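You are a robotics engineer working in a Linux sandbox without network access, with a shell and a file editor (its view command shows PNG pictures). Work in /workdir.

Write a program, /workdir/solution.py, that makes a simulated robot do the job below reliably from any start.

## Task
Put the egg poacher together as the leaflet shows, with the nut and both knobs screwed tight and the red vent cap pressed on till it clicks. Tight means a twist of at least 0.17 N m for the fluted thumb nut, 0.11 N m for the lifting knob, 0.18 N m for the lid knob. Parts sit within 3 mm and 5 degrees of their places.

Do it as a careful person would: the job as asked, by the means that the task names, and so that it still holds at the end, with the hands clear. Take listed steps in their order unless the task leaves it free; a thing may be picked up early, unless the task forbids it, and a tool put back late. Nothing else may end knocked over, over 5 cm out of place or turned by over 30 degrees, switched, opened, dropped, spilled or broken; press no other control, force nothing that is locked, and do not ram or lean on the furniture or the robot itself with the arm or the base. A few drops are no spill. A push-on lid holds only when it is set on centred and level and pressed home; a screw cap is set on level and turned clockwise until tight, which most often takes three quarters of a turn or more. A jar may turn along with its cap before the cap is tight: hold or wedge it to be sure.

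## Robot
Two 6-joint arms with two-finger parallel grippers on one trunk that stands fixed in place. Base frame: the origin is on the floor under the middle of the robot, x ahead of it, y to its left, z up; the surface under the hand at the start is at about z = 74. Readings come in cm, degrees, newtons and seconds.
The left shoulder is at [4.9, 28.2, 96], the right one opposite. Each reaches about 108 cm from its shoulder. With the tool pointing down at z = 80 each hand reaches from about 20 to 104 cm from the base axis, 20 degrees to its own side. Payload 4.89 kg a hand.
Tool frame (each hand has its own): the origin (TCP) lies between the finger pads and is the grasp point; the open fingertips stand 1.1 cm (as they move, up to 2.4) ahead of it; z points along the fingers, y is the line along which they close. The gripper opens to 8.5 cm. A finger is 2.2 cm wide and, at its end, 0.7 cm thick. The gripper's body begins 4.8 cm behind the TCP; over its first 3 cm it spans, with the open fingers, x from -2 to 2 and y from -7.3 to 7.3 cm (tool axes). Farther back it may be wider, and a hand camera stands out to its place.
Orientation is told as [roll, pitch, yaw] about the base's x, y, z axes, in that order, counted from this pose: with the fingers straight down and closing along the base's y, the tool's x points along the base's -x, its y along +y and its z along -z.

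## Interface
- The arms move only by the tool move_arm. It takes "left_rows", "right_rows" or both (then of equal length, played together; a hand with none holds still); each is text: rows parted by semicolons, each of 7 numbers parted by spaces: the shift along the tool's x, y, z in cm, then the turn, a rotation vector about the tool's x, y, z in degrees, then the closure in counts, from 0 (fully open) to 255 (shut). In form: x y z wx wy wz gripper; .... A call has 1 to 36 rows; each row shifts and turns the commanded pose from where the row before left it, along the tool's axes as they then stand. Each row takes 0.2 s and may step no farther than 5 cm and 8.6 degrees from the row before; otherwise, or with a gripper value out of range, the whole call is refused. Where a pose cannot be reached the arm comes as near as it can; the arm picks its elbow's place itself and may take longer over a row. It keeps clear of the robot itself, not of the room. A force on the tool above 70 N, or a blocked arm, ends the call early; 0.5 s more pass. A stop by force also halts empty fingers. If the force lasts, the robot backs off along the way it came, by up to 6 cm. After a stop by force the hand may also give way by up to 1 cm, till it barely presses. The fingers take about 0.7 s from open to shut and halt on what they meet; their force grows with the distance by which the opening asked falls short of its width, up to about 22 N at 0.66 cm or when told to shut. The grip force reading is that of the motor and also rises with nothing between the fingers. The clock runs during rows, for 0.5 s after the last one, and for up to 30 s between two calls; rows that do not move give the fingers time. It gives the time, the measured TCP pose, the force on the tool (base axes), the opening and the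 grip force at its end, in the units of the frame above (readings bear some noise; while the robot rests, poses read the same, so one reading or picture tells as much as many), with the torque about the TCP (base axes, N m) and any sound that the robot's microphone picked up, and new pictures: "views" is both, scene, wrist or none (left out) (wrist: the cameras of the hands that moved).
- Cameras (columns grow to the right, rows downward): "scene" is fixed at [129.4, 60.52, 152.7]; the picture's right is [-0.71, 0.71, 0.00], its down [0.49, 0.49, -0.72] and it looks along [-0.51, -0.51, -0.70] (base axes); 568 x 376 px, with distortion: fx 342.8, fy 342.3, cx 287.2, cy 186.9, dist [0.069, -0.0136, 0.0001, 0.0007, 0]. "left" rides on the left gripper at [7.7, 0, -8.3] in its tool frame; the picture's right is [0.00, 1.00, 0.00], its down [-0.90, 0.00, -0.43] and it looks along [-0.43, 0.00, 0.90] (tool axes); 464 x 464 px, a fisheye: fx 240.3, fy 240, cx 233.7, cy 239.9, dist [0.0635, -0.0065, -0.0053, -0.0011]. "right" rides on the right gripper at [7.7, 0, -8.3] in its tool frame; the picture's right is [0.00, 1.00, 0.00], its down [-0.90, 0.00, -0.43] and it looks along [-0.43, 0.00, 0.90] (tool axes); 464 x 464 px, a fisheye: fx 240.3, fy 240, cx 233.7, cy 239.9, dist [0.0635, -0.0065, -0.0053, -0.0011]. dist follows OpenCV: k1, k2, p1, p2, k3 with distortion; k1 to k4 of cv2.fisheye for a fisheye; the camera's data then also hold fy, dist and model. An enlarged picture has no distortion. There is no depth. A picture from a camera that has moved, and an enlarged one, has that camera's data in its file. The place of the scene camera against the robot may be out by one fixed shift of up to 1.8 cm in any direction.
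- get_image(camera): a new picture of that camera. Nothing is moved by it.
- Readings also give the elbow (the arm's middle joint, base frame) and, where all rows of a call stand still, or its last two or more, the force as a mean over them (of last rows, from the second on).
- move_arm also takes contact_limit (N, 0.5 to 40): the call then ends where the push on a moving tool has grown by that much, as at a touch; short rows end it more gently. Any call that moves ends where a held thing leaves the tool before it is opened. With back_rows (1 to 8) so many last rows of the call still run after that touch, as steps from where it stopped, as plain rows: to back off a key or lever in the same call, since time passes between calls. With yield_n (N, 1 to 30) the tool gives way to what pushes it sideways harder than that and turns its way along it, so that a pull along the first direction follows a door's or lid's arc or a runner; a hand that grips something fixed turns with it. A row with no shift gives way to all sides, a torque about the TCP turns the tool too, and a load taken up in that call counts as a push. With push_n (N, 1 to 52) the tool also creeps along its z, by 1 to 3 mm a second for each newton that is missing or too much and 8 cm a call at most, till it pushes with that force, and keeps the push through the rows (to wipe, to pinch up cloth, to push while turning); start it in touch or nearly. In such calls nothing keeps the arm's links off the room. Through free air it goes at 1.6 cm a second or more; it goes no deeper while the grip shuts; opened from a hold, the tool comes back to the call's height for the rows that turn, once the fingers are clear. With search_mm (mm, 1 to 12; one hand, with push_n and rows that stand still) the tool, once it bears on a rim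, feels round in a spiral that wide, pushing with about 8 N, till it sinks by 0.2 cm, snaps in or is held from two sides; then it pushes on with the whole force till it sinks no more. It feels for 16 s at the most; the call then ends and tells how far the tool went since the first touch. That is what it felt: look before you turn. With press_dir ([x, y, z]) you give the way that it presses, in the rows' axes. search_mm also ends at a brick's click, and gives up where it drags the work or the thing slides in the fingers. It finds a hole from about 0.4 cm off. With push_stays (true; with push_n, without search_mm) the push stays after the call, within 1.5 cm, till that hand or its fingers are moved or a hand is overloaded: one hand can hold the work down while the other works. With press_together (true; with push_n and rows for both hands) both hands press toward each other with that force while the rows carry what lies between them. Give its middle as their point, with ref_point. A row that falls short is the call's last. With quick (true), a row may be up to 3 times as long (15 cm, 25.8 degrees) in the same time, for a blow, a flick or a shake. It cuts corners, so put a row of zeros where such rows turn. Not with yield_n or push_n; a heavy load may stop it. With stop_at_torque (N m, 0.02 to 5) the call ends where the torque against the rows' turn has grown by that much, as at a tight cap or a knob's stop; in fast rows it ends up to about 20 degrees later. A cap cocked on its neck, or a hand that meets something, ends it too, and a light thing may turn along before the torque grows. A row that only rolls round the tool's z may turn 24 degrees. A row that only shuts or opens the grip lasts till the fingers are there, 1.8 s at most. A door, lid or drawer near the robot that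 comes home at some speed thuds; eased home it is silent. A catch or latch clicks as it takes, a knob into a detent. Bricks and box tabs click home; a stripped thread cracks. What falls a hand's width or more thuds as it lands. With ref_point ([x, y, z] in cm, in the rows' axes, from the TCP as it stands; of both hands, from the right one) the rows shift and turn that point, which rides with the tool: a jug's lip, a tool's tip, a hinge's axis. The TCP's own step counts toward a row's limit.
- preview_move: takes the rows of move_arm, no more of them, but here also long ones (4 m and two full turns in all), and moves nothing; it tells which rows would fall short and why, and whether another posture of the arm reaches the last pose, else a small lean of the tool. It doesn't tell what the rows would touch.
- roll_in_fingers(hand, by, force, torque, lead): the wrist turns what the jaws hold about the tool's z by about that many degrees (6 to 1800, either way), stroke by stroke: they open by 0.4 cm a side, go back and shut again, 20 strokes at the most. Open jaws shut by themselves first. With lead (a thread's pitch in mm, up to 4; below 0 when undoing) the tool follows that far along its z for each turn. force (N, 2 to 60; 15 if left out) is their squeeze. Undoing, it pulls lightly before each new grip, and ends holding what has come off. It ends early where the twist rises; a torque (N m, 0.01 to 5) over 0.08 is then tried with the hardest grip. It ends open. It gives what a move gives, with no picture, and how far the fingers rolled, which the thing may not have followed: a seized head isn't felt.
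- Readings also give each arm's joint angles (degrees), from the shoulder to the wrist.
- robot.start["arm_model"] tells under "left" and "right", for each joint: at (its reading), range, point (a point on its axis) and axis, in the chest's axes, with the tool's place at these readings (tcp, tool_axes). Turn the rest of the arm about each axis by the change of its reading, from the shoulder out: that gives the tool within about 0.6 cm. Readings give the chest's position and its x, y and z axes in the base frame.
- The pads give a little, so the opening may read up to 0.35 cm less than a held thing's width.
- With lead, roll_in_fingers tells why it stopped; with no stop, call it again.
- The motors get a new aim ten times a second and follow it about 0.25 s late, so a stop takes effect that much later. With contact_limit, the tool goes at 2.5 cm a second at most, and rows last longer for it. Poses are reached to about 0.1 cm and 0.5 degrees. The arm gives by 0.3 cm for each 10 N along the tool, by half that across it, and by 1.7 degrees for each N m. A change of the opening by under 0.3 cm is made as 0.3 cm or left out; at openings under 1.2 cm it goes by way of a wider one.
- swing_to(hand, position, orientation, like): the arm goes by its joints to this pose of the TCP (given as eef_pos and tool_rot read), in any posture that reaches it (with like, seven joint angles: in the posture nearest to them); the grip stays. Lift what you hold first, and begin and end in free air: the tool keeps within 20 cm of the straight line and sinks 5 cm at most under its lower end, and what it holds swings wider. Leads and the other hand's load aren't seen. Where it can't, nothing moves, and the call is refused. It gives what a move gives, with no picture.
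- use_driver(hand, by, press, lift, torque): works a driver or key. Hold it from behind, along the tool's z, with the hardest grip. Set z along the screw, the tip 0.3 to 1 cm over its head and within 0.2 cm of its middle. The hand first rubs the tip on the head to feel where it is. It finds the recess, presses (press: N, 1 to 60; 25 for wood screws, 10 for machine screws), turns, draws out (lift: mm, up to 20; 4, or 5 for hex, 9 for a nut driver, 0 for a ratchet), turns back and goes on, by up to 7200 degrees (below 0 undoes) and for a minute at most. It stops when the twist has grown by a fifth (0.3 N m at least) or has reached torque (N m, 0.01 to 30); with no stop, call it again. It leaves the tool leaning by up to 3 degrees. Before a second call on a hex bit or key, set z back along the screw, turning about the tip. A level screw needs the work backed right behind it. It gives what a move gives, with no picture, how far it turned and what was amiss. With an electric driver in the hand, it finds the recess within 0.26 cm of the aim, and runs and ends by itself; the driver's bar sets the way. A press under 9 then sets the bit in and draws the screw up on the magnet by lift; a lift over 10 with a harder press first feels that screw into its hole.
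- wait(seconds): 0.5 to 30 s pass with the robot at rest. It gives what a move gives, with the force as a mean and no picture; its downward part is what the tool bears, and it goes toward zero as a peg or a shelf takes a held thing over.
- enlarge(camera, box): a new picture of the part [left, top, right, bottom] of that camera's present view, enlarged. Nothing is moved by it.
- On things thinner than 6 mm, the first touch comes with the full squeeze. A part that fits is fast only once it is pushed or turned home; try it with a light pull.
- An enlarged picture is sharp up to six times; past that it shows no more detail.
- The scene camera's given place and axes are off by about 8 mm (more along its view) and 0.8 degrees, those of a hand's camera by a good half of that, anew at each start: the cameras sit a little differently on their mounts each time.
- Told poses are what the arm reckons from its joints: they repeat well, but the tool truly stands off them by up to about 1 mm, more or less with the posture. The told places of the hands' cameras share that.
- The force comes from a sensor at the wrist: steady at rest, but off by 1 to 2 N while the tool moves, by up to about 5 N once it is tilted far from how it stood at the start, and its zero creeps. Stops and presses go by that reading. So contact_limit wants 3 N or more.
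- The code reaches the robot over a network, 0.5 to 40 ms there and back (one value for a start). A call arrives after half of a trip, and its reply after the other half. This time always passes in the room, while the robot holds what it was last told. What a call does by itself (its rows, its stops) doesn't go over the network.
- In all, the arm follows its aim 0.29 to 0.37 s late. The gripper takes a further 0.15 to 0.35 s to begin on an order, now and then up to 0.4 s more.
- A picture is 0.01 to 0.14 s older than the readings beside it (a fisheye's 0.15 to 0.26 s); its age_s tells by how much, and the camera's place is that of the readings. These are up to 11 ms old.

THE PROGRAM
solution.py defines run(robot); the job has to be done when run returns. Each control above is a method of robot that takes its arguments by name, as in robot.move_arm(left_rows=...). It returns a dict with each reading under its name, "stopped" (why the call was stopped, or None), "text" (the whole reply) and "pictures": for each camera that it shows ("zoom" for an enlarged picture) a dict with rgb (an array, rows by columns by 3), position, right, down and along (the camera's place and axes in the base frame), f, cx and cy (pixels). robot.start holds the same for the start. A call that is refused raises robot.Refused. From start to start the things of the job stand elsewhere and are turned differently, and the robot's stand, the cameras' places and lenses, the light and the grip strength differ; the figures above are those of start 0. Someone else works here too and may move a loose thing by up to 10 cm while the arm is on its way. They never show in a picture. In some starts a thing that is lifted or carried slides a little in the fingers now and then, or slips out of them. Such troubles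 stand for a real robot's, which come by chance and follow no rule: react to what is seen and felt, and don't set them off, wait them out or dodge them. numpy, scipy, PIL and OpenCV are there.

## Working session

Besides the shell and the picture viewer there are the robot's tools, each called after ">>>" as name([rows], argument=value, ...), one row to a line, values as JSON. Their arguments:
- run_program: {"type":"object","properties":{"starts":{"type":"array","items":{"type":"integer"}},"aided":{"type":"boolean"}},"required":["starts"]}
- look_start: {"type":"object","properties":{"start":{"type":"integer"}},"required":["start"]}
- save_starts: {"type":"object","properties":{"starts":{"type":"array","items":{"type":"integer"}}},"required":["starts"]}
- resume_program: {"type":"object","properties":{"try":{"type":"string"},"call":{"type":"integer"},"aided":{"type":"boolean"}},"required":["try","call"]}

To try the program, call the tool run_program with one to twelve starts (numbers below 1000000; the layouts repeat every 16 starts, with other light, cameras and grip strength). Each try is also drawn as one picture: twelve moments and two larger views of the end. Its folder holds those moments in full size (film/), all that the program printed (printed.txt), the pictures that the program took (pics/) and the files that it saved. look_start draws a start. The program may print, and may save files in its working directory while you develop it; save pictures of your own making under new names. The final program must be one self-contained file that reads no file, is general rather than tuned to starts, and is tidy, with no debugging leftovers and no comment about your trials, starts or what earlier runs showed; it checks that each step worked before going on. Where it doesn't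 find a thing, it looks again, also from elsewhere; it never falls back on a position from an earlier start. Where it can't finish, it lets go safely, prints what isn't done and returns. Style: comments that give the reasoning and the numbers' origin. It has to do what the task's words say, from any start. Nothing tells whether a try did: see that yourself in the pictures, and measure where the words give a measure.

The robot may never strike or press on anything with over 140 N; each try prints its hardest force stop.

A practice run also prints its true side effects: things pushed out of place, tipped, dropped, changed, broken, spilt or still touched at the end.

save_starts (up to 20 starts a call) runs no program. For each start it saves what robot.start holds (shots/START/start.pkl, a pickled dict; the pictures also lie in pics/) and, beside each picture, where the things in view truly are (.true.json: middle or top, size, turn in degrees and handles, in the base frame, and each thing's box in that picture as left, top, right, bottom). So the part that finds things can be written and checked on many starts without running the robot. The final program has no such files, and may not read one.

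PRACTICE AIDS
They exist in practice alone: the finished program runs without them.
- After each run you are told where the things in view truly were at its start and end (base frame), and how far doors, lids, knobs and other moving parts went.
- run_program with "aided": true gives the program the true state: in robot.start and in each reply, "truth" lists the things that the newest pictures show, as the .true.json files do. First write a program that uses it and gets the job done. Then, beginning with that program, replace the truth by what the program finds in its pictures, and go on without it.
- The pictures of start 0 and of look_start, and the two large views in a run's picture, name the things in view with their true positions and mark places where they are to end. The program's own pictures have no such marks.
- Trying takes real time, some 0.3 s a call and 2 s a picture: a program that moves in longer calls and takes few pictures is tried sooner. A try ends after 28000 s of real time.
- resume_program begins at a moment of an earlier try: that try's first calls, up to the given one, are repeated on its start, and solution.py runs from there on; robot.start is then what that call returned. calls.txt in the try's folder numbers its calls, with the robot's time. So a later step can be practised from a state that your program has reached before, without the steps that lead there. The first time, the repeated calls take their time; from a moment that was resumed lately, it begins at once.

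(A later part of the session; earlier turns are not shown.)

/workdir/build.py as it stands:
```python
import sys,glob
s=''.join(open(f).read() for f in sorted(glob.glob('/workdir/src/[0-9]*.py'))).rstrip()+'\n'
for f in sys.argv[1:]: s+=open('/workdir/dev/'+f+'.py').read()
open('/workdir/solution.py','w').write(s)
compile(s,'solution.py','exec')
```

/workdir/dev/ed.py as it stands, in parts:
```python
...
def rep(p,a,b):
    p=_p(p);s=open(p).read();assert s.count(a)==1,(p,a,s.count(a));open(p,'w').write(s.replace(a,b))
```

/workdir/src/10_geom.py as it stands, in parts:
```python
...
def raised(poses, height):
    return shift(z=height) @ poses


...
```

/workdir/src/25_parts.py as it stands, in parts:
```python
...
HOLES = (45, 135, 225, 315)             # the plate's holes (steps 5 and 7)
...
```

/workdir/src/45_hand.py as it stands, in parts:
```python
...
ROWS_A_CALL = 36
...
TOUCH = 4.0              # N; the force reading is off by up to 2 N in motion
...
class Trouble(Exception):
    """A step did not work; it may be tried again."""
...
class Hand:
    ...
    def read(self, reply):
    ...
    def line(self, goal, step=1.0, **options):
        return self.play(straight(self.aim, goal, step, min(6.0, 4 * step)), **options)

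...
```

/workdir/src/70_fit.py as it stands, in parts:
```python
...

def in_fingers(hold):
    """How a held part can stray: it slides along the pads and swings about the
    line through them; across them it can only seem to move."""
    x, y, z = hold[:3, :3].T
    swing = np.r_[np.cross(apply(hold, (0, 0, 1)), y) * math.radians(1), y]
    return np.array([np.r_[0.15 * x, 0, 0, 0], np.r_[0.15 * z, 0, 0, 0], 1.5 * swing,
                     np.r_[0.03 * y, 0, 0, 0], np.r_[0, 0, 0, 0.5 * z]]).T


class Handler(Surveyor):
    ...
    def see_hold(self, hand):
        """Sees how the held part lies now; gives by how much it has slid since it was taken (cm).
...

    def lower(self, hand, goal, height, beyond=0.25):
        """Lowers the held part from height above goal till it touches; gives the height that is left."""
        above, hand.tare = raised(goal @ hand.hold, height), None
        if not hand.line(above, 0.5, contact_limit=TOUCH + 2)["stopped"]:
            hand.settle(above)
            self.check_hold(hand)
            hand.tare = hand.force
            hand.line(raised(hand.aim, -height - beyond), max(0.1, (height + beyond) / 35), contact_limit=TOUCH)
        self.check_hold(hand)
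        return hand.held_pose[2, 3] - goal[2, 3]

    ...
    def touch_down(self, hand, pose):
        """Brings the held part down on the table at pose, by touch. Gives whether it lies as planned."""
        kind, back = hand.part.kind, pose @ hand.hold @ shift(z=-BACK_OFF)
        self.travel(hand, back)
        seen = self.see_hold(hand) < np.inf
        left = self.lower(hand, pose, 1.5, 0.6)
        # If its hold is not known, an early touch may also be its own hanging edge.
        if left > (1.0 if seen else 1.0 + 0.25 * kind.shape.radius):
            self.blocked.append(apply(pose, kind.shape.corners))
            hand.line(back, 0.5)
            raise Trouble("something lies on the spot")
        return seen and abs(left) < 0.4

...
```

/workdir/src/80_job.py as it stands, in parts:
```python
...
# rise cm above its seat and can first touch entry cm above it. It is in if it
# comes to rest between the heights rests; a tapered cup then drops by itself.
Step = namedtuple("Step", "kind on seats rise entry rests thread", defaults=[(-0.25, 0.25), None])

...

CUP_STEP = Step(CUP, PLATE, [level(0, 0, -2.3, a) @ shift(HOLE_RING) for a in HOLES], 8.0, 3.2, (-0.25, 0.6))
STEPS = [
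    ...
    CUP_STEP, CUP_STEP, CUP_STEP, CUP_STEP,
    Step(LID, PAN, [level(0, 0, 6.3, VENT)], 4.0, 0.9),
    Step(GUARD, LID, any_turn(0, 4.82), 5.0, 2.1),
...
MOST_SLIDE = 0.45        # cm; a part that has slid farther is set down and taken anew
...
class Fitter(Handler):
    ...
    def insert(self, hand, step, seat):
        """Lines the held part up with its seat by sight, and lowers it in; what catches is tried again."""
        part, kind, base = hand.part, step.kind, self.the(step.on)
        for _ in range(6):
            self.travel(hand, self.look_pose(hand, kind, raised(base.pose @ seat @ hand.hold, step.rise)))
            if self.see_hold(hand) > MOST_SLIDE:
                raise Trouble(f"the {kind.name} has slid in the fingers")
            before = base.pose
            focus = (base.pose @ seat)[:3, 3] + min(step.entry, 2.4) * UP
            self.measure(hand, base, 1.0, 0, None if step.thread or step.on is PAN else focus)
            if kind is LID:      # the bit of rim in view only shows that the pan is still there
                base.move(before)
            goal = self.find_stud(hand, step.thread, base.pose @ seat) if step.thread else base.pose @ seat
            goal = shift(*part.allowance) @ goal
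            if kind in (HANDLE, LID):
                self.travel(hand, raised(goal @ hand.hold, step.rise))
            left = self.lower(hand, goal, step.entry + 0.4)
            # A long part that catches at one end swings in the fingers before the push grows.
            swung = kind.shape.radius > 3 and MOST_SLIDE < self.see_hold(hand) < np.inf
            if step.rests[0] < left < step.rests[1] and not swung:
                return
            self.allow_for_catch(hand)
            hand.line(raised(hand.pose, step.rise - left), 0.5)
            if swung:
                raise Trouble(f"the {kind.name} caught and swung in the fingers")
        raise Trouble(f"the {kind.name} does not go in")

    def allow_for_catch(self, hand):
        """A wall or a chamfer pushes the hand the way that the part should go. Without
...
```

```bash
cd /workdir && cat dev/ed.py && cp -r src src_bak_ctx10 && python3 - <<'EOF'
exec(open('/workdir/dev/ed.py').read())
rep('80_job','''            left = self.lower(hand, goal, step.entry + 0.4)
            # A long part that catches at one end swings in the fingers before the push grows.
            swung = kind.shape.radius > 3 and MOST_SLIDE < self.see_hold(hand) < np.inf
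            if step.rests[0] < left < step.rests[1] and not swung:
                return
            self.allow_for_catch(hand)
            hand.line(raised(hand.pose, step.rise - left), 0.5)
            if swung:
                raise Trouble(f"the {kind.name} caught and swung in the fingers")
''','''            left = self.lower(hand, goal, step.entry + 0.4)
            if step.rests[0] < left < step.rests[1]:
                return
            self.allow_for_catch(hand)
            hand.line(raised(hand.pose, step.rise - left), 0.5)
''')
rep('80_job','''# comes to rest between the heights rests; a tapered cup then drops by itself.
Step = namedtuple("Step", "kind on seats rise entry rests thread", defaults=[(-0.25, 0.25), None])''',
'''# comes to rest between the heights rests: one that is well past its entry slides
# home by itself, and one that goes deeper has caught and swung in the fingers.
Step = namedtuple("Step", "kind on seats rise entry rests thread", defaults=[(-0.35, 0.55), None])''')
rep('80_job',''' for a in HOLES], 8.0, 3.2, (-0.25, 0.6))''',''' for a in HOLES], 8.0, 3.2)''')
rep('80_job','''VENT)], 4.0, 0.9),''','''VENT)], 4.0, 0.9, (-0.35, 0.25)),''')
rep('70_fit','''    def lower(self, hand, goal, height, beyond=0.25):
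        """Lowers the held part from height above goal till it touches; gives the height that is left."""
''','''    def lower(self, hand, goal, height):
        """Lowers the held part from height above goal till it touches; gives the height that is left."""
''')
rep('70_fit','''            hand.line(raised(hand.aim, -height - beyond), max(0.1, (height + beyond) / 35), contact_limit=TOUCH)
''','''            depth = height + BEYOND
            hand.line(raised(hand.aim, -depth), max(0.1, depth / (ROWS_A_CALL - 1)), contact_limit=TOUCH)
''')
rep('70_fit','''self.lower(hand, pose, 1.5, 0.6)''','''self.lower(hand, pose, 1.5)''')
rep('70_fit','''def in_fingers(hold):''','''BEYOND = 0.6             # cm past its goal that a part is lowered if it meets nothing: twice the error of its hold


def in_fingers(hold):''')
EOF
cat src/40_arm* src/50_plan*
```

```text
import os
os.chdir('/workdir')
def _p(p): return p if os.path.exists(p) else f'/workdir/src/{p}.py'
def sub(p,a,b,new):
    p=_p(p);s=open(p).read();i=s.index(a);j=s.index(b,i) if b else len(s)
    open(p,'w').write(s[:i]+new+s[j:])
def rep(p,a,b):
    p=_p(p);s=open(p).read();assert s.count(a)==1,(p,a,s.count(a));open(p,'w').write(s.replace(a,b))
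# ----------------------------------------------------------------------------
# An arm's reach and bulk
# ----------------------------------------------------------------------------

CAMERA_PLACE = np.array([7.7, 0, -8.3])          # in the tool's frame, as stated
UP = np.array([0.0, 0.0, 1.0])
PAD_BALLS = 24


@lru_cache(maxsize=64)
def hand_balls(opening):
    """Balls (x, y, z, radius) that fill the gripper; the pads come first."""
    tip, y = tip_ahead(opening), opening / 2
    pads = [(x, s * (y + 0.35), tip - z, 0.36) for s in (1, -1) for x in (-0.78, -0.26, 0.26, 0.78) for z in (0.34, 0.9, 1.5)]
    finger = [(x, y + 0.75, tip - z, 0.65) for x in (-0.45, 0.45) for z in (1.6, 2.4, 3.2)]
    finger += [(x, y + 1.5, tip - 4.8, 1.4) for x in (-0.6, 0.6)] + [(0, y / 2 + 3.4, -4.9, 1.9), (0, 4.6, -7.2, 2.2)]
    body = [(0, 0, -8.7, 3.9), (0, 0, -12, 4.3), (8.2, 0, -9.5, 2.3), (5.5, 0, -11, 1.5)]
    return np.array(pads + [(x, s * y, z, r) for s in (1, -1) for x, y, z, r in finger] + body)


@lru_cache(maxsize=64)
def hand_solids(opening):
    """What the gripper hides of its own camera's view."""
    tip, y = tip_ahead(opening), opening / 2
    pad = block(-1.1, 1.1, y, y + 0.7, tip - 3.75, tip)
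    back = np.vstack([block(-0.9, 0.9, y + 0.6, y + 1.4, tip - 1.0, tip - 0.8), block(-1.3, 1.3, y, y + 1.7, tip - 4.8, tip - 3.8)])
    link = np.vstack([block(-1.9, 1.9, y + 0.1, y + 3.1, tip - 4.0, tip - 3.9), block(-2, 2, 0.6, 6.8, -8, -7)])
    return [Solid(s * [1, side, 1]) for s in (pad, back, link) for side in (1, -1)] + [Solid(block(-3.4, 3.4, -4, 4, -12, -4.8))]


class Arm:
    """The elbow-up posture of an arm, solved in closed form. A posture is six
    angles (radians): heading, upper arm from upright, elbow, wrist pitch from
    level, wrist swing, and the tool's roll from the arm's heading."""

    def __init__(self, model, chest):
        points, axes = np.array(model["point"]), np.array(model["axis"])
        self.shoulder = apply(chest, points[0])
        side = (points - points[0]) @ axes[1]
        flat = points - np.outer(side, axes[1])
        self.inward = np.sign(side[1])
        self.offset = side[5]
        self.upper, self.fore = np.linalg.norm(flat[3] - flat[1]), np.linalg.norm(flat[4] - flat[3])
        self.wrist = abs((points[6] - points[5]) @ axes[5])
        self.spare = 0.0             # cm; grows if the arm touches something after all
        self.length = abs((np.array(model["tcp"]) - points[5]) @ axes[6])

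    def solve(self, poses):
        """Postures for these poses, and which of them are within reach."""
        tool_x, tool_z = poses[..., :3, 0], poses[..., :3, 2]
        w = poses[..., :3, 3] - self.length * tool_z - self.shoulder
        out = np.maximum(np.hypot(w[..., 0], w[..., 1]), 20)
        heading = np.arctan2(w[..., 1], w[..., 0]) - np.arcsin(self.offset / out)
        ahead, left = self.plane(heading)
        pitch = np.arctan2(-(tool_z * ahead).sum(-1), -tool_z[..., 2])
        swing = np.arcsin(np.clip((tool_z * left).sum(-1), -1, 1))
        link = np.cos(pitch)[..., None] * ahead - np.sin(pitch)[..., None] * UP
        roll = np.arctan2(-(tool_x * np.cross(link, tool_z)).sum(-1), -(tool_x * link).sum(-1))
        r, z = ((w - self.wrist * link) * ahead).sum(-1), (w - self.wrist * link)[..., 2]
        elbow = np.arccos(np.clip((r * r + z * z - self.upper ** 2 - self.fore ** 2) / (2 * self.upper * self.fore), -1, 1))
        lift = np.arctan2(r, z) - np.arctan2(self.fore * np.sin(elbow), self.upper + self.fore * np.cos(elbow))
        # Well inside the joints' ranges: elbow 2 to 164, roll up to 175 degrees.
        ok = (elbow > math.radians(11)) & (elbow < math.radians(155)) & (abs(roll) < math.radians(166))
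        return np.stack([heading, lift, elbow, pitch, swing, roll], -1), ok

    @staticmethod
    def plane(heading):
        c, s = np.cos(heading), np.sin(heading)
        return np.stack([c, s, 0 * c], -1), np.stack([-s, c, 0 * c], -1)

    def links(self, q):
        heading, lift, elbow, pitch, swing, roll = (q[..., k, None] for k in range(6))
        ahead, left = self.plane(heading[..., 0])
        bend = self.shoulder + self.upper * (np.sin(lift) * ahead + np.cos(lift) * UP)
        wrist = bend + self.fore * (np.sin(lift + elbow) * ahead + np.cos(lift + elbow) * UP)
        link = np.cos(pitch) * ahead - np.sin(pitch) * UP
        tool_z = np.sin(swing) * left - np.cos(swing) * np.cross(link, left)
        tool_x = -np.cos(roll) * link - np.sin(roll) * np.cross(link, tool_z)
        return left, bend, wrist, wrist + self.offset * left + self.wrist * link, tool_x, tool_z

    def poses(self, q):
        *_, head, tool_x, tool_z = self.links(q)
        T = np.zeros(q.shape[:-1] + (4, 4))
        T[..., :3, :] = np.stack([tool_x, np.cross(tool_z, tool_x), tool_z, head + self.length * tool_z], -1)
        T[..., 3, 3] = 1
        return T

    def balls(self, q):
        """Balls that fill the links of this UR5e arm. The housing at the elbow is
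        its bulkiest piece, and the one that comes nearest to the leaflet."""
        left, bend, wrist, head, _, tool_z = self.links(q)
        side = self.inward * left
        housing = bend + (self.shoulder - bend) * 3 / self.upper
        runs = [(self.shoulder + 13.9 * side, bend + 13.9 * side, 5.3, 5.3, 18), (housing + 10 * side, housing + 17 * side, 8.3, 8.3, 4),
                (bend, bend + 8 * side, 6.9, 6.9, 3), (bend + side, wrist + side, 6.3, 4.8, 12),
                (wrist - 1.5 * side, wrist + 13.4 * side, 5, 5, 5), (wrist + 13.4 * side, head, 5, 5, 4),
                (head - 2 * tool_z, head + 9 * tool_z, 4.8, 4.5, 4)]
        points = [a + (b - a) * t for a, b, *_, n in runs for t in np.linspace(0, 1, n)]
        return np.stack(points, -2), np.concatenate([np.linspace(*run[2:]) for run in runs]) + self.spare


# ----------------------------------------------------------------------------
# Planning: which hand takes a part with which grip, and by which way it goes
# ----------------------------------------------------------------------------

LEAST_ROOM = 0.12        # a grip may come this near to other things
TIP_ROOM = 0.08          # its fingertips this near to the table
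WAY_ROOM = 1.5           # and an arm on its way this near
CRUISE = 7.5             # the hand crosses the table above any part that may have been moved there
BACK_OFF = 5.0           # the hand looks, and comes in, from this far behind a grip

SWEEP_GAP = 1.0          # the handle comes down this far from a part that it is to push

# goal is the pose in which the move leaves the part.
Move = namedtuple("Move", "cost hand grip goal")
# A part is wanted in one of poses, held by one of grips; it comes there straight
# from the matching one of entries. With spins the wrist then has to screw it.
Goal = namedtuple("Goal", "poses entries grips spins costs", defaults=[False, 0.0])


def place_balls(poses, balls):
    return np.einsum("mij,kj->mki", poses[:, :3, :3], balls[:, :3]) + poses[:, None, :3, 3]


def tips_height(tools, widths):
    """The height of the lowest corner of the fingertips, shut on these widths."""
    tips = np.array([(1.1, width / 2 + 0.7, tip_ahead(width)) for width in widths])
    return tools[:, 2, 3] + tools[:, 2, 2] * tips[:, 2] - (abs(tools[:, 2, :2]) * tips[:, :2]).sum(1)


class Planner:
    """Knows the table's height, the parts and the hands."""

    def __init__(self, hands, table):
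        self.hands, self.table = hands, table
        self.parts = []
        self.bare = None             # a polygon that is known to be table top
        self.blocked = []            # outlines on it where something unknown was felt
        self.random = np.random.default_rng(0)

    def the(self, kind):
        return next(part for part in self.parts if part.kind is kind)

    def supposing(self, parts):
        """A planner for a table with these parts on it."""
        other = copy.copy(self)
        other.parts = parts
        return other

    def room(self, points, radii, skip=()):
        """For each row of balls, the least room to the parts."""
        least = np.full(len(points), 9.0)
        radii = np.broadcast_to(radii, points.shape[:2])
        for part in self.parts:
            if part not in skip:
                far = np.linalg.norm(points - part.middle, axis=2) - radii
                rows, cols = np.nonzero(far < 1.5 * part.kind.shape.radius + 3)
                np.minimum.at(least, rows, part.distance(points[rows, cols]) - radii[rows, cols])
        return least

    def arm_room(self, hand, q, opening, skip=(), load=None):
        """The least room of arm, gripper and load (balls in the tool's frame)."""
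        poses, gripper = hand.arm.poses(q), hand_balls(round(opening, 1))
        links, radii = hand.arm.balls(q)
        balls = gripper if load is None else np.vstack([gripper, load])
        points, radii = np.concatenate([links, place_balls(poses, balls)], 1), np.r_[radii, balls[:, 3]]
        least = self.room(points, radii, skip)
        # Grips bring the pads close to the table on purpose; the rest keeps off it.
        height = points[..., 2] - radii - self.table
        height[:, links.shape[1]:links.shape[1] + PAD_BALLS + 20] += 1.0
        return np.minimum(least, height.min(1))

    def pose_costs(self, hand, poses, opening, skip=(), load=None):
        """Low where the hand has room and reach to spare; infinite where it can't be."""
        q, ok = hand.arm.solve(poses)
        costs = np.full(len(poses), np.inf)
        if ok.any():
            room = self.arm_room(hand, q[ok], opening, skip, load)
            elbow, roll = np.degrees(q[ok, 2]), abs(np.degrees(q[ok, 5]))
            strain = np.maximum(25 - elbow, 0) / 15 + np.maximum(roll - 140, 0) / 25 + roll / 400
            costs[ok] = np.where(room < LEAST_ROOM, np.inf, 2 * np.maximum(1.2 - room, 0) ** 2 + strain)
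        return costs

    def column_costs(self, hand, part, grips, tools, backs):
        """The cost of gripping or releasing at tools, coming from backs."""
        costs = np.zeros(len(grips))
        for opening in {g.opening for g in grips}:
            rows = np.array([g.opening == opening for g in grips])
            for share in (0.0, 1.0, 0.5):
                rows &= np.isfinite(costs)
                poses = tools[rows] + share * (backs[rows] - tools[rows])
                costs[rows] = np.maximum(costs[rows], self.pose_costs(hand, poses, opening, [part]))
        return costs

    def table_costs(self, hand, part, poses, grips):
        """The cost of each grip on the part as it lies at poses."""
        holds = np.array([g.hold for g in grips])
        poses = np.broadcast_to(poses, holds.shape)
        tools = poses @ holds
        backs = tools @ shift(z=-BACK_OFF)
        costs = self.column_costs(hand, part, grips, tools, backs)
        # The corners of the shut fingertips must clear the table,
        costs[tips_height(tools, [g.width for g in grips]) < self.table + TIP_ROOM] = np.inf
        # the camera and the gripper's body the part itself,
        rows, bulk = np.isfinite(costs), hand_balls(FULL_OPENING)[-4:]
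        own = distance_to(part.kind.body, np.eye(4), place_balls(holds[rows], bulk)) - bulk[:, 3]
        costs[rows] += np.where(own.min(1, initial=9) < 0.3, np.inf, 0)
        # and the part, as it is lifted, the things around it, unless it lies against them already.
        for share in (0.0, 0.3, 0.65, 1.0):
            rows = np.isfinite(costs)
            lifted = poses[rows] + share * (backs[rows] - tools[rows])
            room = self.room(place_balls(lifted, part.kind.balls), part.kind.balls[:, 3], [part])
            if not share:
                least = np.full(len(grips), np.nan)
                least[rows] = np.minimum(room - 0.3, 0)
            else:
                costs[rows] += np.where(room < least[rows], np.inf, 0.3 * np.maximum(0.8 - room, 0))
        # After a miss, a grip of another kind is tried.
        for missed_by, tool in part.misses:
            alike = (abs(tools - tool)[:, :3] < [0.4, 0.4, 0.4, 1.5]).all((1, 2))
            costs += 1.5 * (missed_by is hand) * alike
        return costs + [g.cost for g in grips]

    def goal_costs(self, hand, part, grip, goal):
        """The cost of putting the part into each of the goal's poses."""
        tools = goal.poses @ grip.hold
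        costs = goal.costs + self.column_costs(hand, part, [grip] * len(tools), tools, goal.entries @ grip.hold)
        if goal.spins:       # the wrist will turn clockwise from here, by strokes
            for angle in (40, 80, 120):
                rows = np.isfinite(costs)
                costs[rows] += 0.2 * self.pose_costs(hand, tools[rows] @ turn(z=angle), grip.opening, [part])
        return costs

    def direct(self, part, pose, goal, hands=None):
        """The best way to take the part from pose straight to its place, or None."""
        best, grips = Move(np.inf, None, None, None), goal.grips
        for hand in hands or self.hands:
            costs = self.table_costs(hand, part, pose, grips)
            for k in np.argsort(costs):
                if costs[k] + np.min(goal.costs) >= best.cost:
                    break
                after = self.goal_costs(hand, part, grips[k], goal)
                if costs[k] + after.min() < best.cost:
                    best = Move(costs[k] + after.min(), hand, grips[k], goal.poses[after.argmin()])
        return best if best.hand else None

    def ease(self, part):
        """The cost of the best grip on a part where it lies."""
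        return min(self.table_costs(hand, part, part.pose, part.kind.grips).min() for hand in self.hands)

    def free_places(self, part, pose):
        """Spots for the part on known table top; for each the poses in twelve turns, and their room."""
        low, cell = self.bare.min(0) - 12, 0.5

        def cells(points):
            return np.rint((points[..., :2] - low) / cell).astype(np.int32)

        ground = np.zeros(cells(self.bare.max(0) + 12)[::-1], np.uint8)
        cv2.fillConvexPoly(ground, cells(self.bare), 1)
        inside = cv2.distanceTransform(ground, cv2.DIST_L2, 5) * cell
        ground[:] = 1
        taken = self.blocked + [apply(other.pose, other.kind.shape.corners) for other in self.parts if other is not part]
        # The handle will stand out over the table and shut in what lies below it.
        taken.append(apply(self.the(PAN).pose @ HANDLE_SEAT, block(-2, 19, -4, 4, 0, 0)))
        for corners in taken:
            cv2.fillConvexPoly(ground, cv2.convexHull(cells(corners)), 0)
        apart = cv2.distanceTransform(ground, cv2.DIST_L2, 5) * cell
        spots = np.argwhere(inside[::6, ::6] > 2)[:, ::-1] * 6 * cell + low
        turns = np.array([level(0, 0, 0, yaw_of(pose) + a) @ shift(*-part.kind.shape.middle[:2]) for a in range(0, 360, 30)])
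        balls = part.kind.balls
        col, row = np.moveaxis(cells(place_balls(turns, balls)[None, ..., :2] + spots[:, None, None]), -1, 0)
        rooms = np.where(inside[row, col].min(2) > 0, (apart[row, col] - balls[:, 3]).min(2), 0)
        return [(spot, shift(*spot, self.table) @ turns, room) for spot, room in zip(spots, rooms) if room.max() > 1.5]

    def set_downs(self, part, pose, places):
        """For each place in turn, the ways to move the part there from pose, the best first."""
        takes = []
        for hand in self.hands:
            costs = self.table_costs(hand, part, pose, part.kind.grips)
            takes += [(costs[k], hand, part.kind.grips[k]) for k in np.argsort(costs)[:4] if np.isfinite(costs[k])]
        turned = np.minimum(np.arange(12), 12 - np.arange(12)) / 20
        for _, poses, rooms in places if takes else []:
            free, moves = rooms > 1.5, []
            for cost, hand, grip in takes:
                costs = cost + turned[free] + self.table_costs(hand, part, poses[free], [grip] * free.sum())
                moves += [Move(c, hand, grip, p) for c, p in zip(costs + np.maximum(4 - rooms[free], 0) / 3, poses[free]) if c < np.inf]
            yield sorted(moves, key=lambda move: move.cost)

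    def fitters(self, part, goal):
        """The hands that could put the part in its place at all."""
        grips = sorted(goal.grips, key=lambda g: g.cost)
        return [hand for hand in self.hands if any(self.goal_costs(hand, part, g, goal).min() < np.inf for g in grips)]

    def detour(self, part, pose, goal, depth=2):
        """The first move of a way that sets the part down and takes it anew:
        from far off it is fetched with leaning fingers, or passed between hands."""
        hands = self.fitters(part, goal)
        here = apply(pose, part.kind.shape.middle)[:2]

        def dislike(place):
            spot, _, rooms = place
            stretch = {hand: math.dist(spot, hand.arm.shoulder[:2]) for hand in self.hands}
            # Upright fingers reach 90 cm from a shoulder; 80 leaves the elbow high.
            return (math.dist(spot, here) + 4 * max(min(stretch[hand] for hand in hands) - 80, 0)
                    + (len(hands) == 1) * max(max(stretch.values()) - 85, 0) + 5 * max(4 - rooms.max(), 0))

        if not hands:
            return None
        found, halfway = [], []
        for moves in self.set_downs(part, pose, sorted(self.free_places(part, pose), key=dislike)[:60]):
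            halfway += moves[:1]
            for move in moves[:5]:
                then = self.direct(part, move.goal, goal, hands)
                if then:
                    found.append(move._replace(cost=move.cost + then.cost))
                    break
            if len(found) >= 5:
                break
        if not found and depth > 1:
            for move in sorted(halfway, key=lambda move: move.cost)[:6]:
                then = self.detour(part, move.goal, goal, depth - 1)
                if then:
                    return move._replace(cost=move.cost + then.cost + 2)
        return min(found, key=lambda move: move.cost, default=None)

    def takes(self, part):
        """The grips that can be had on a fallen part, as moves without a goal; the best come first."""
        tilt = tilt_of(part.pose)
        grips = list(part.kind.grips) * (tilt < 45) + (fallen_grips(part.kind, part.pose) if part.kind.girth else [])
        moves = [Move(cost, hand, grip, None) for hand in self.hands if grips
                 for cost, grip in zip(self.table_costs(hand, part, part.pose, grips), grips) if cost < np.inf]
        return sorted(moves, key=lambda move: move.cost)

    def stand(self, part, takes):
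        """The best way to set a part down near by with one of these grips, and as nearly
        upright as the hand can lean. What can't be stood up at once is laid with its
        top toward the robot, from where the next grip can do more."""
        places, around = self.free_places(part, part.pose), {}
        for hand in {move.hand for move in takes}:
            dislikes = [math.dist(spot, part.middle[:2]) / 20 + max(math.dist(spot, hand.arm.shoulder[:2]) - 78, 0) / 4
                        + max(4 - rooms.max(), 0) / 3 for spot, _, rooms in places]
            around[hand] = [(pose, dislikes[k] + max(3 - room, 0) / 3) for k in np.argsort(dislikes)[:30]
                            for pose, room in zip(*places[k][1:]) if room > 1.5]
        for tilt in (0, 10, 25, 45, 70, 90, 120, None):
            if tilt is None:     # as it lies
                turns = [(move, shift(*-part.pose[:3, 3]) @ part.pose) for move in takes]
            else:
                turns = [(move, turn(*(t * move.grip.hold[:3, 1]))) for move in takes for t in {tilt, -tilt}
                         if abs(move.grip.hold[2, 1]) < 0.3]
            # The gripper's body meets the table when the fingers lean by 70 degrees.
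            turns = [(move, part.kind.shape.resting(T, 0)) for move, T in turns
                     if tilt_of(T @ move.grip.hold) > 110 and around[move.hand]]
            unlike, found = {}, []
            for move, T in turns:
                tool = T @ move.grip.hold
                if tips_height(tool[None], [move.grip.width])[0] > TIP_ROOM:
                    unlike.setdefault((move.hand, *tool[2, :3].round(2)), (move, T))
            for move, T in list(unlike.values())[:16]:
                poses, costs = map(np.array, zip(*around[move.hand]))
                poses = poses @ T
                outward = (poses[:, :2, 2] * (poses[:, :2, 3] - move.hand.arm.shoulder[:2])).sum(1) / 80
                costs += move.cost + outward + self.table_costs(move.hand, part, poses, [move.grip] * len(poses))
                found += [move._replace(cost=costs.min(), goal=poses[costs.argmin()])] * bool(costs.min() < np.inf)
            if found:
                return min(found, key=lambda move: move.cost)
        raise Trouble(f"no way was found to move the {part.kind.name}")

    def ease_alone(self, part, pose):
        """How easy a grip would be at pose with the other loose parts out of the way."""
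        moved = Part(part.kind, pose)
        return self.supposing([moved] + [other for other in self.parts if not other.loose]).ease(moved)

    def sweeps(self, part):
        """The strokes with the handle that would push a part to where it is easier to grip, as a
        goal: they begin at its poses and end at its entries, and cost what the grip then would."""
        handle, ease = self.the(HANDLE), self.ease_alone(part, part.pose)
        # The handle pushes with a side, 3 cm from either end, or less surely with an end.
        faces = [(turn(z=90 * side) @ shift(-x, 1.3 * side), 0) for side in (1, -1) for x in (2.0, 13.5)]
        faces += [(shift(-16.7), 0.7), (turn(z=180) @ shift(1.1), 0.7)]
        strokes = []
        for heading, length in itertools.product(range(0, 360, 15), (6, 8.5, 11)):
            way = level(*part.pose[:3, 3], heading)
            path = np.array([shift(*(far * way[:3, 0])) for far in np.linspace(0, length, 7)])
            moved = shift(*(length - SWEEP_GAP) * way[:3, 0]) @ part.pose
            room = self.room(place_balls(path[2:] @ part.pose, part.kind.balls), part.kind.balls[:, 3], [part, handle])
            if room.min() < 0.3 or cv2.pointPolygonTest(self.bare.astype(np.float32), moved[:2, 3], False) < 0:
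                continue
            then = self.ease_alone(part, moved)
            for face, cost in faces if then < ease - 0.5 else []:
                poses = path @ way @ shift(-part.kind.shape.radius - SWEEP_GAP) @ face
                if self.room(place_balls(poses, HANDLE.balls), HANDLE.balls[:, 3], [part, handle]).min() > 0.3:
                    strokes.append((poses[0], poses[-1], then + cost))
        if strokes:
            starts, ends, costs = map(np.array, zip(*strokes))
            goal = Goal(starts, ends, [g for g in HANDLE.grips if abs(g.hold[2, 1]) < 0.01], costs=costs)
            if self.direct(handle, handle.pose, goal) or self.detour(handle, handle.pose, goal):
                return goal
        return None

    def lifted_posture(self, hand, pose, height):
        """The posture that far above pose, drawn in toward the shoulder as need be."""
        inward = np.r_[hand.arm.shoulder[:2] - pose[:2, 3], 0]
        poses = np.array([shift(*(inward * k / np.linalg.norm(inward) + height * UP)) @ pose for k in range(0, 16)])
        q, _ = hand.arm.solve(poses)
        return q[np.argmax(q[:, 2] > math.radians(14))]

    def way(self, hand, start, goal, opening, skip=(), load=None):
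        """Poses from start to goal. The arm goes by its joints, which keeps it
        within reach, and as low as the things on the table allow."""
        ends, _ = hand.arm.solve(np.array([start, goal]))
        others = [(other.arm.balls(other.posture), hand_balls(FULL_OPENING)[-4:], other.pose) for other in self.hands if other is not hand]

        def room(q):
            least = self.arm_room(hand, q, opening, skip, load)
            (theirs, radii), bulk, pose = others[0]
            theirs, radii = np.vstack([theirs, apply(pose, bulk[:, :3]), pose[:3, 3]]), np.r_[radii, bulk[:, 3], 7]
            ours, our_radii = hand.arm.balls(q)
            ours = np.concatenate([ours, hand.arm.poses(q)[:, None, :3, 3]], 1)
            apart = np.linalg.norm(ours[:, :, None] - theirs, axis=3) - np.r_[our_radii, 10][:, None] - radii
            return np.minimum(least, apart.min((1, 2)))

        def through(vias):
            knots = np.array([ends[0], *vias, ends[1]])
            poses = hand.arm.poses(knots)
            steps = [math.ceil(max(gap(a, b)[0] / 1.2, np.degrees(abs(qb - qa)).max() / 4, 1))
                     for a, b, qa, qb in zip(poses, poses[1:], knots, knots[1:])]
            return np.vstack([knots[:1]] + [np.linspace(a, b, n + 1)[1:] for a, b, n in zip(knots, knots[1:], steps)])

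        def candidates():
            yield []
            for up, down in sorted(itertools.product((0, 3, 7, 12, 18, 26, 34), repeat=2), key=sum)[1:]:
                yield [self.lifted_posture(hand, start, up), self.lifted_posture(hand, goal, down)]
            for _ in range(250):
                vias = [self.lifted_posture(hand, shift(*self.random.normal(0, 7, 2)) @ pose, self.random.uniform(0, 30))
                        for pose in (start, goal)]
                for via in vias:
                    via[3:5] *= self.random.random()
                    via[5] = ends[0, 5] + (ends[1, 5] - ends[0, 5]) * self.random.random()
                yield vias

        def height(poses):
            balls = np.vstack([hand_balls(round(opening, 1))] + [load] * (load is not None))
            return (place_balls(poses, balls)[..., 2] - balls[:, 3]).min(1) - self.table

        at_ends, end_heights = room(ends) - 0.1, height(np.array([start, goal])) - 0.3
        for tried, vias in enumerate(candidates()):
            q = through(vias)
            poses = hand.arm.poses(q)
            # Near a low or cramped end, what is asked for grows from what that end has.
            from_ends = [np.linalg.norm(poses[:, :3, 3] - pose[:3, 3], axis=1) for pose in (start, goal)]
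            cruise = np.minimum(CRUISE, np.min([h + 0.4 * d for h, d in zip(end_heights, from_ends)], 0))
            if tried < 100 and (height(poses) < cruise).any():
                continue
            needed = np.minimum(WAY_ROOM, np.min([a + 0.15 * np.maximum(d - 2, 0) for a, d in zip(at_ends, from_ends)], 0))
            if (room(q[::4]) >= needed[::4]).all() and (room(q) >= needed).all():
                return poses
        return None
```

```bash
cd /workdir && python3 build.py hook st tr && echo ok && awk '{ if (length($0)>120) n++; if (length($0)>130) m++ } END {print n, m}' src/*.py && python3 -m pyflakes --version; python3 -m pycodestyle --version; python3 -m black --version
```

```text
ok
37 8
python3.13: No module named pyflakes
python3.13: No module named pycodestyle
python3.13: No module named black
```

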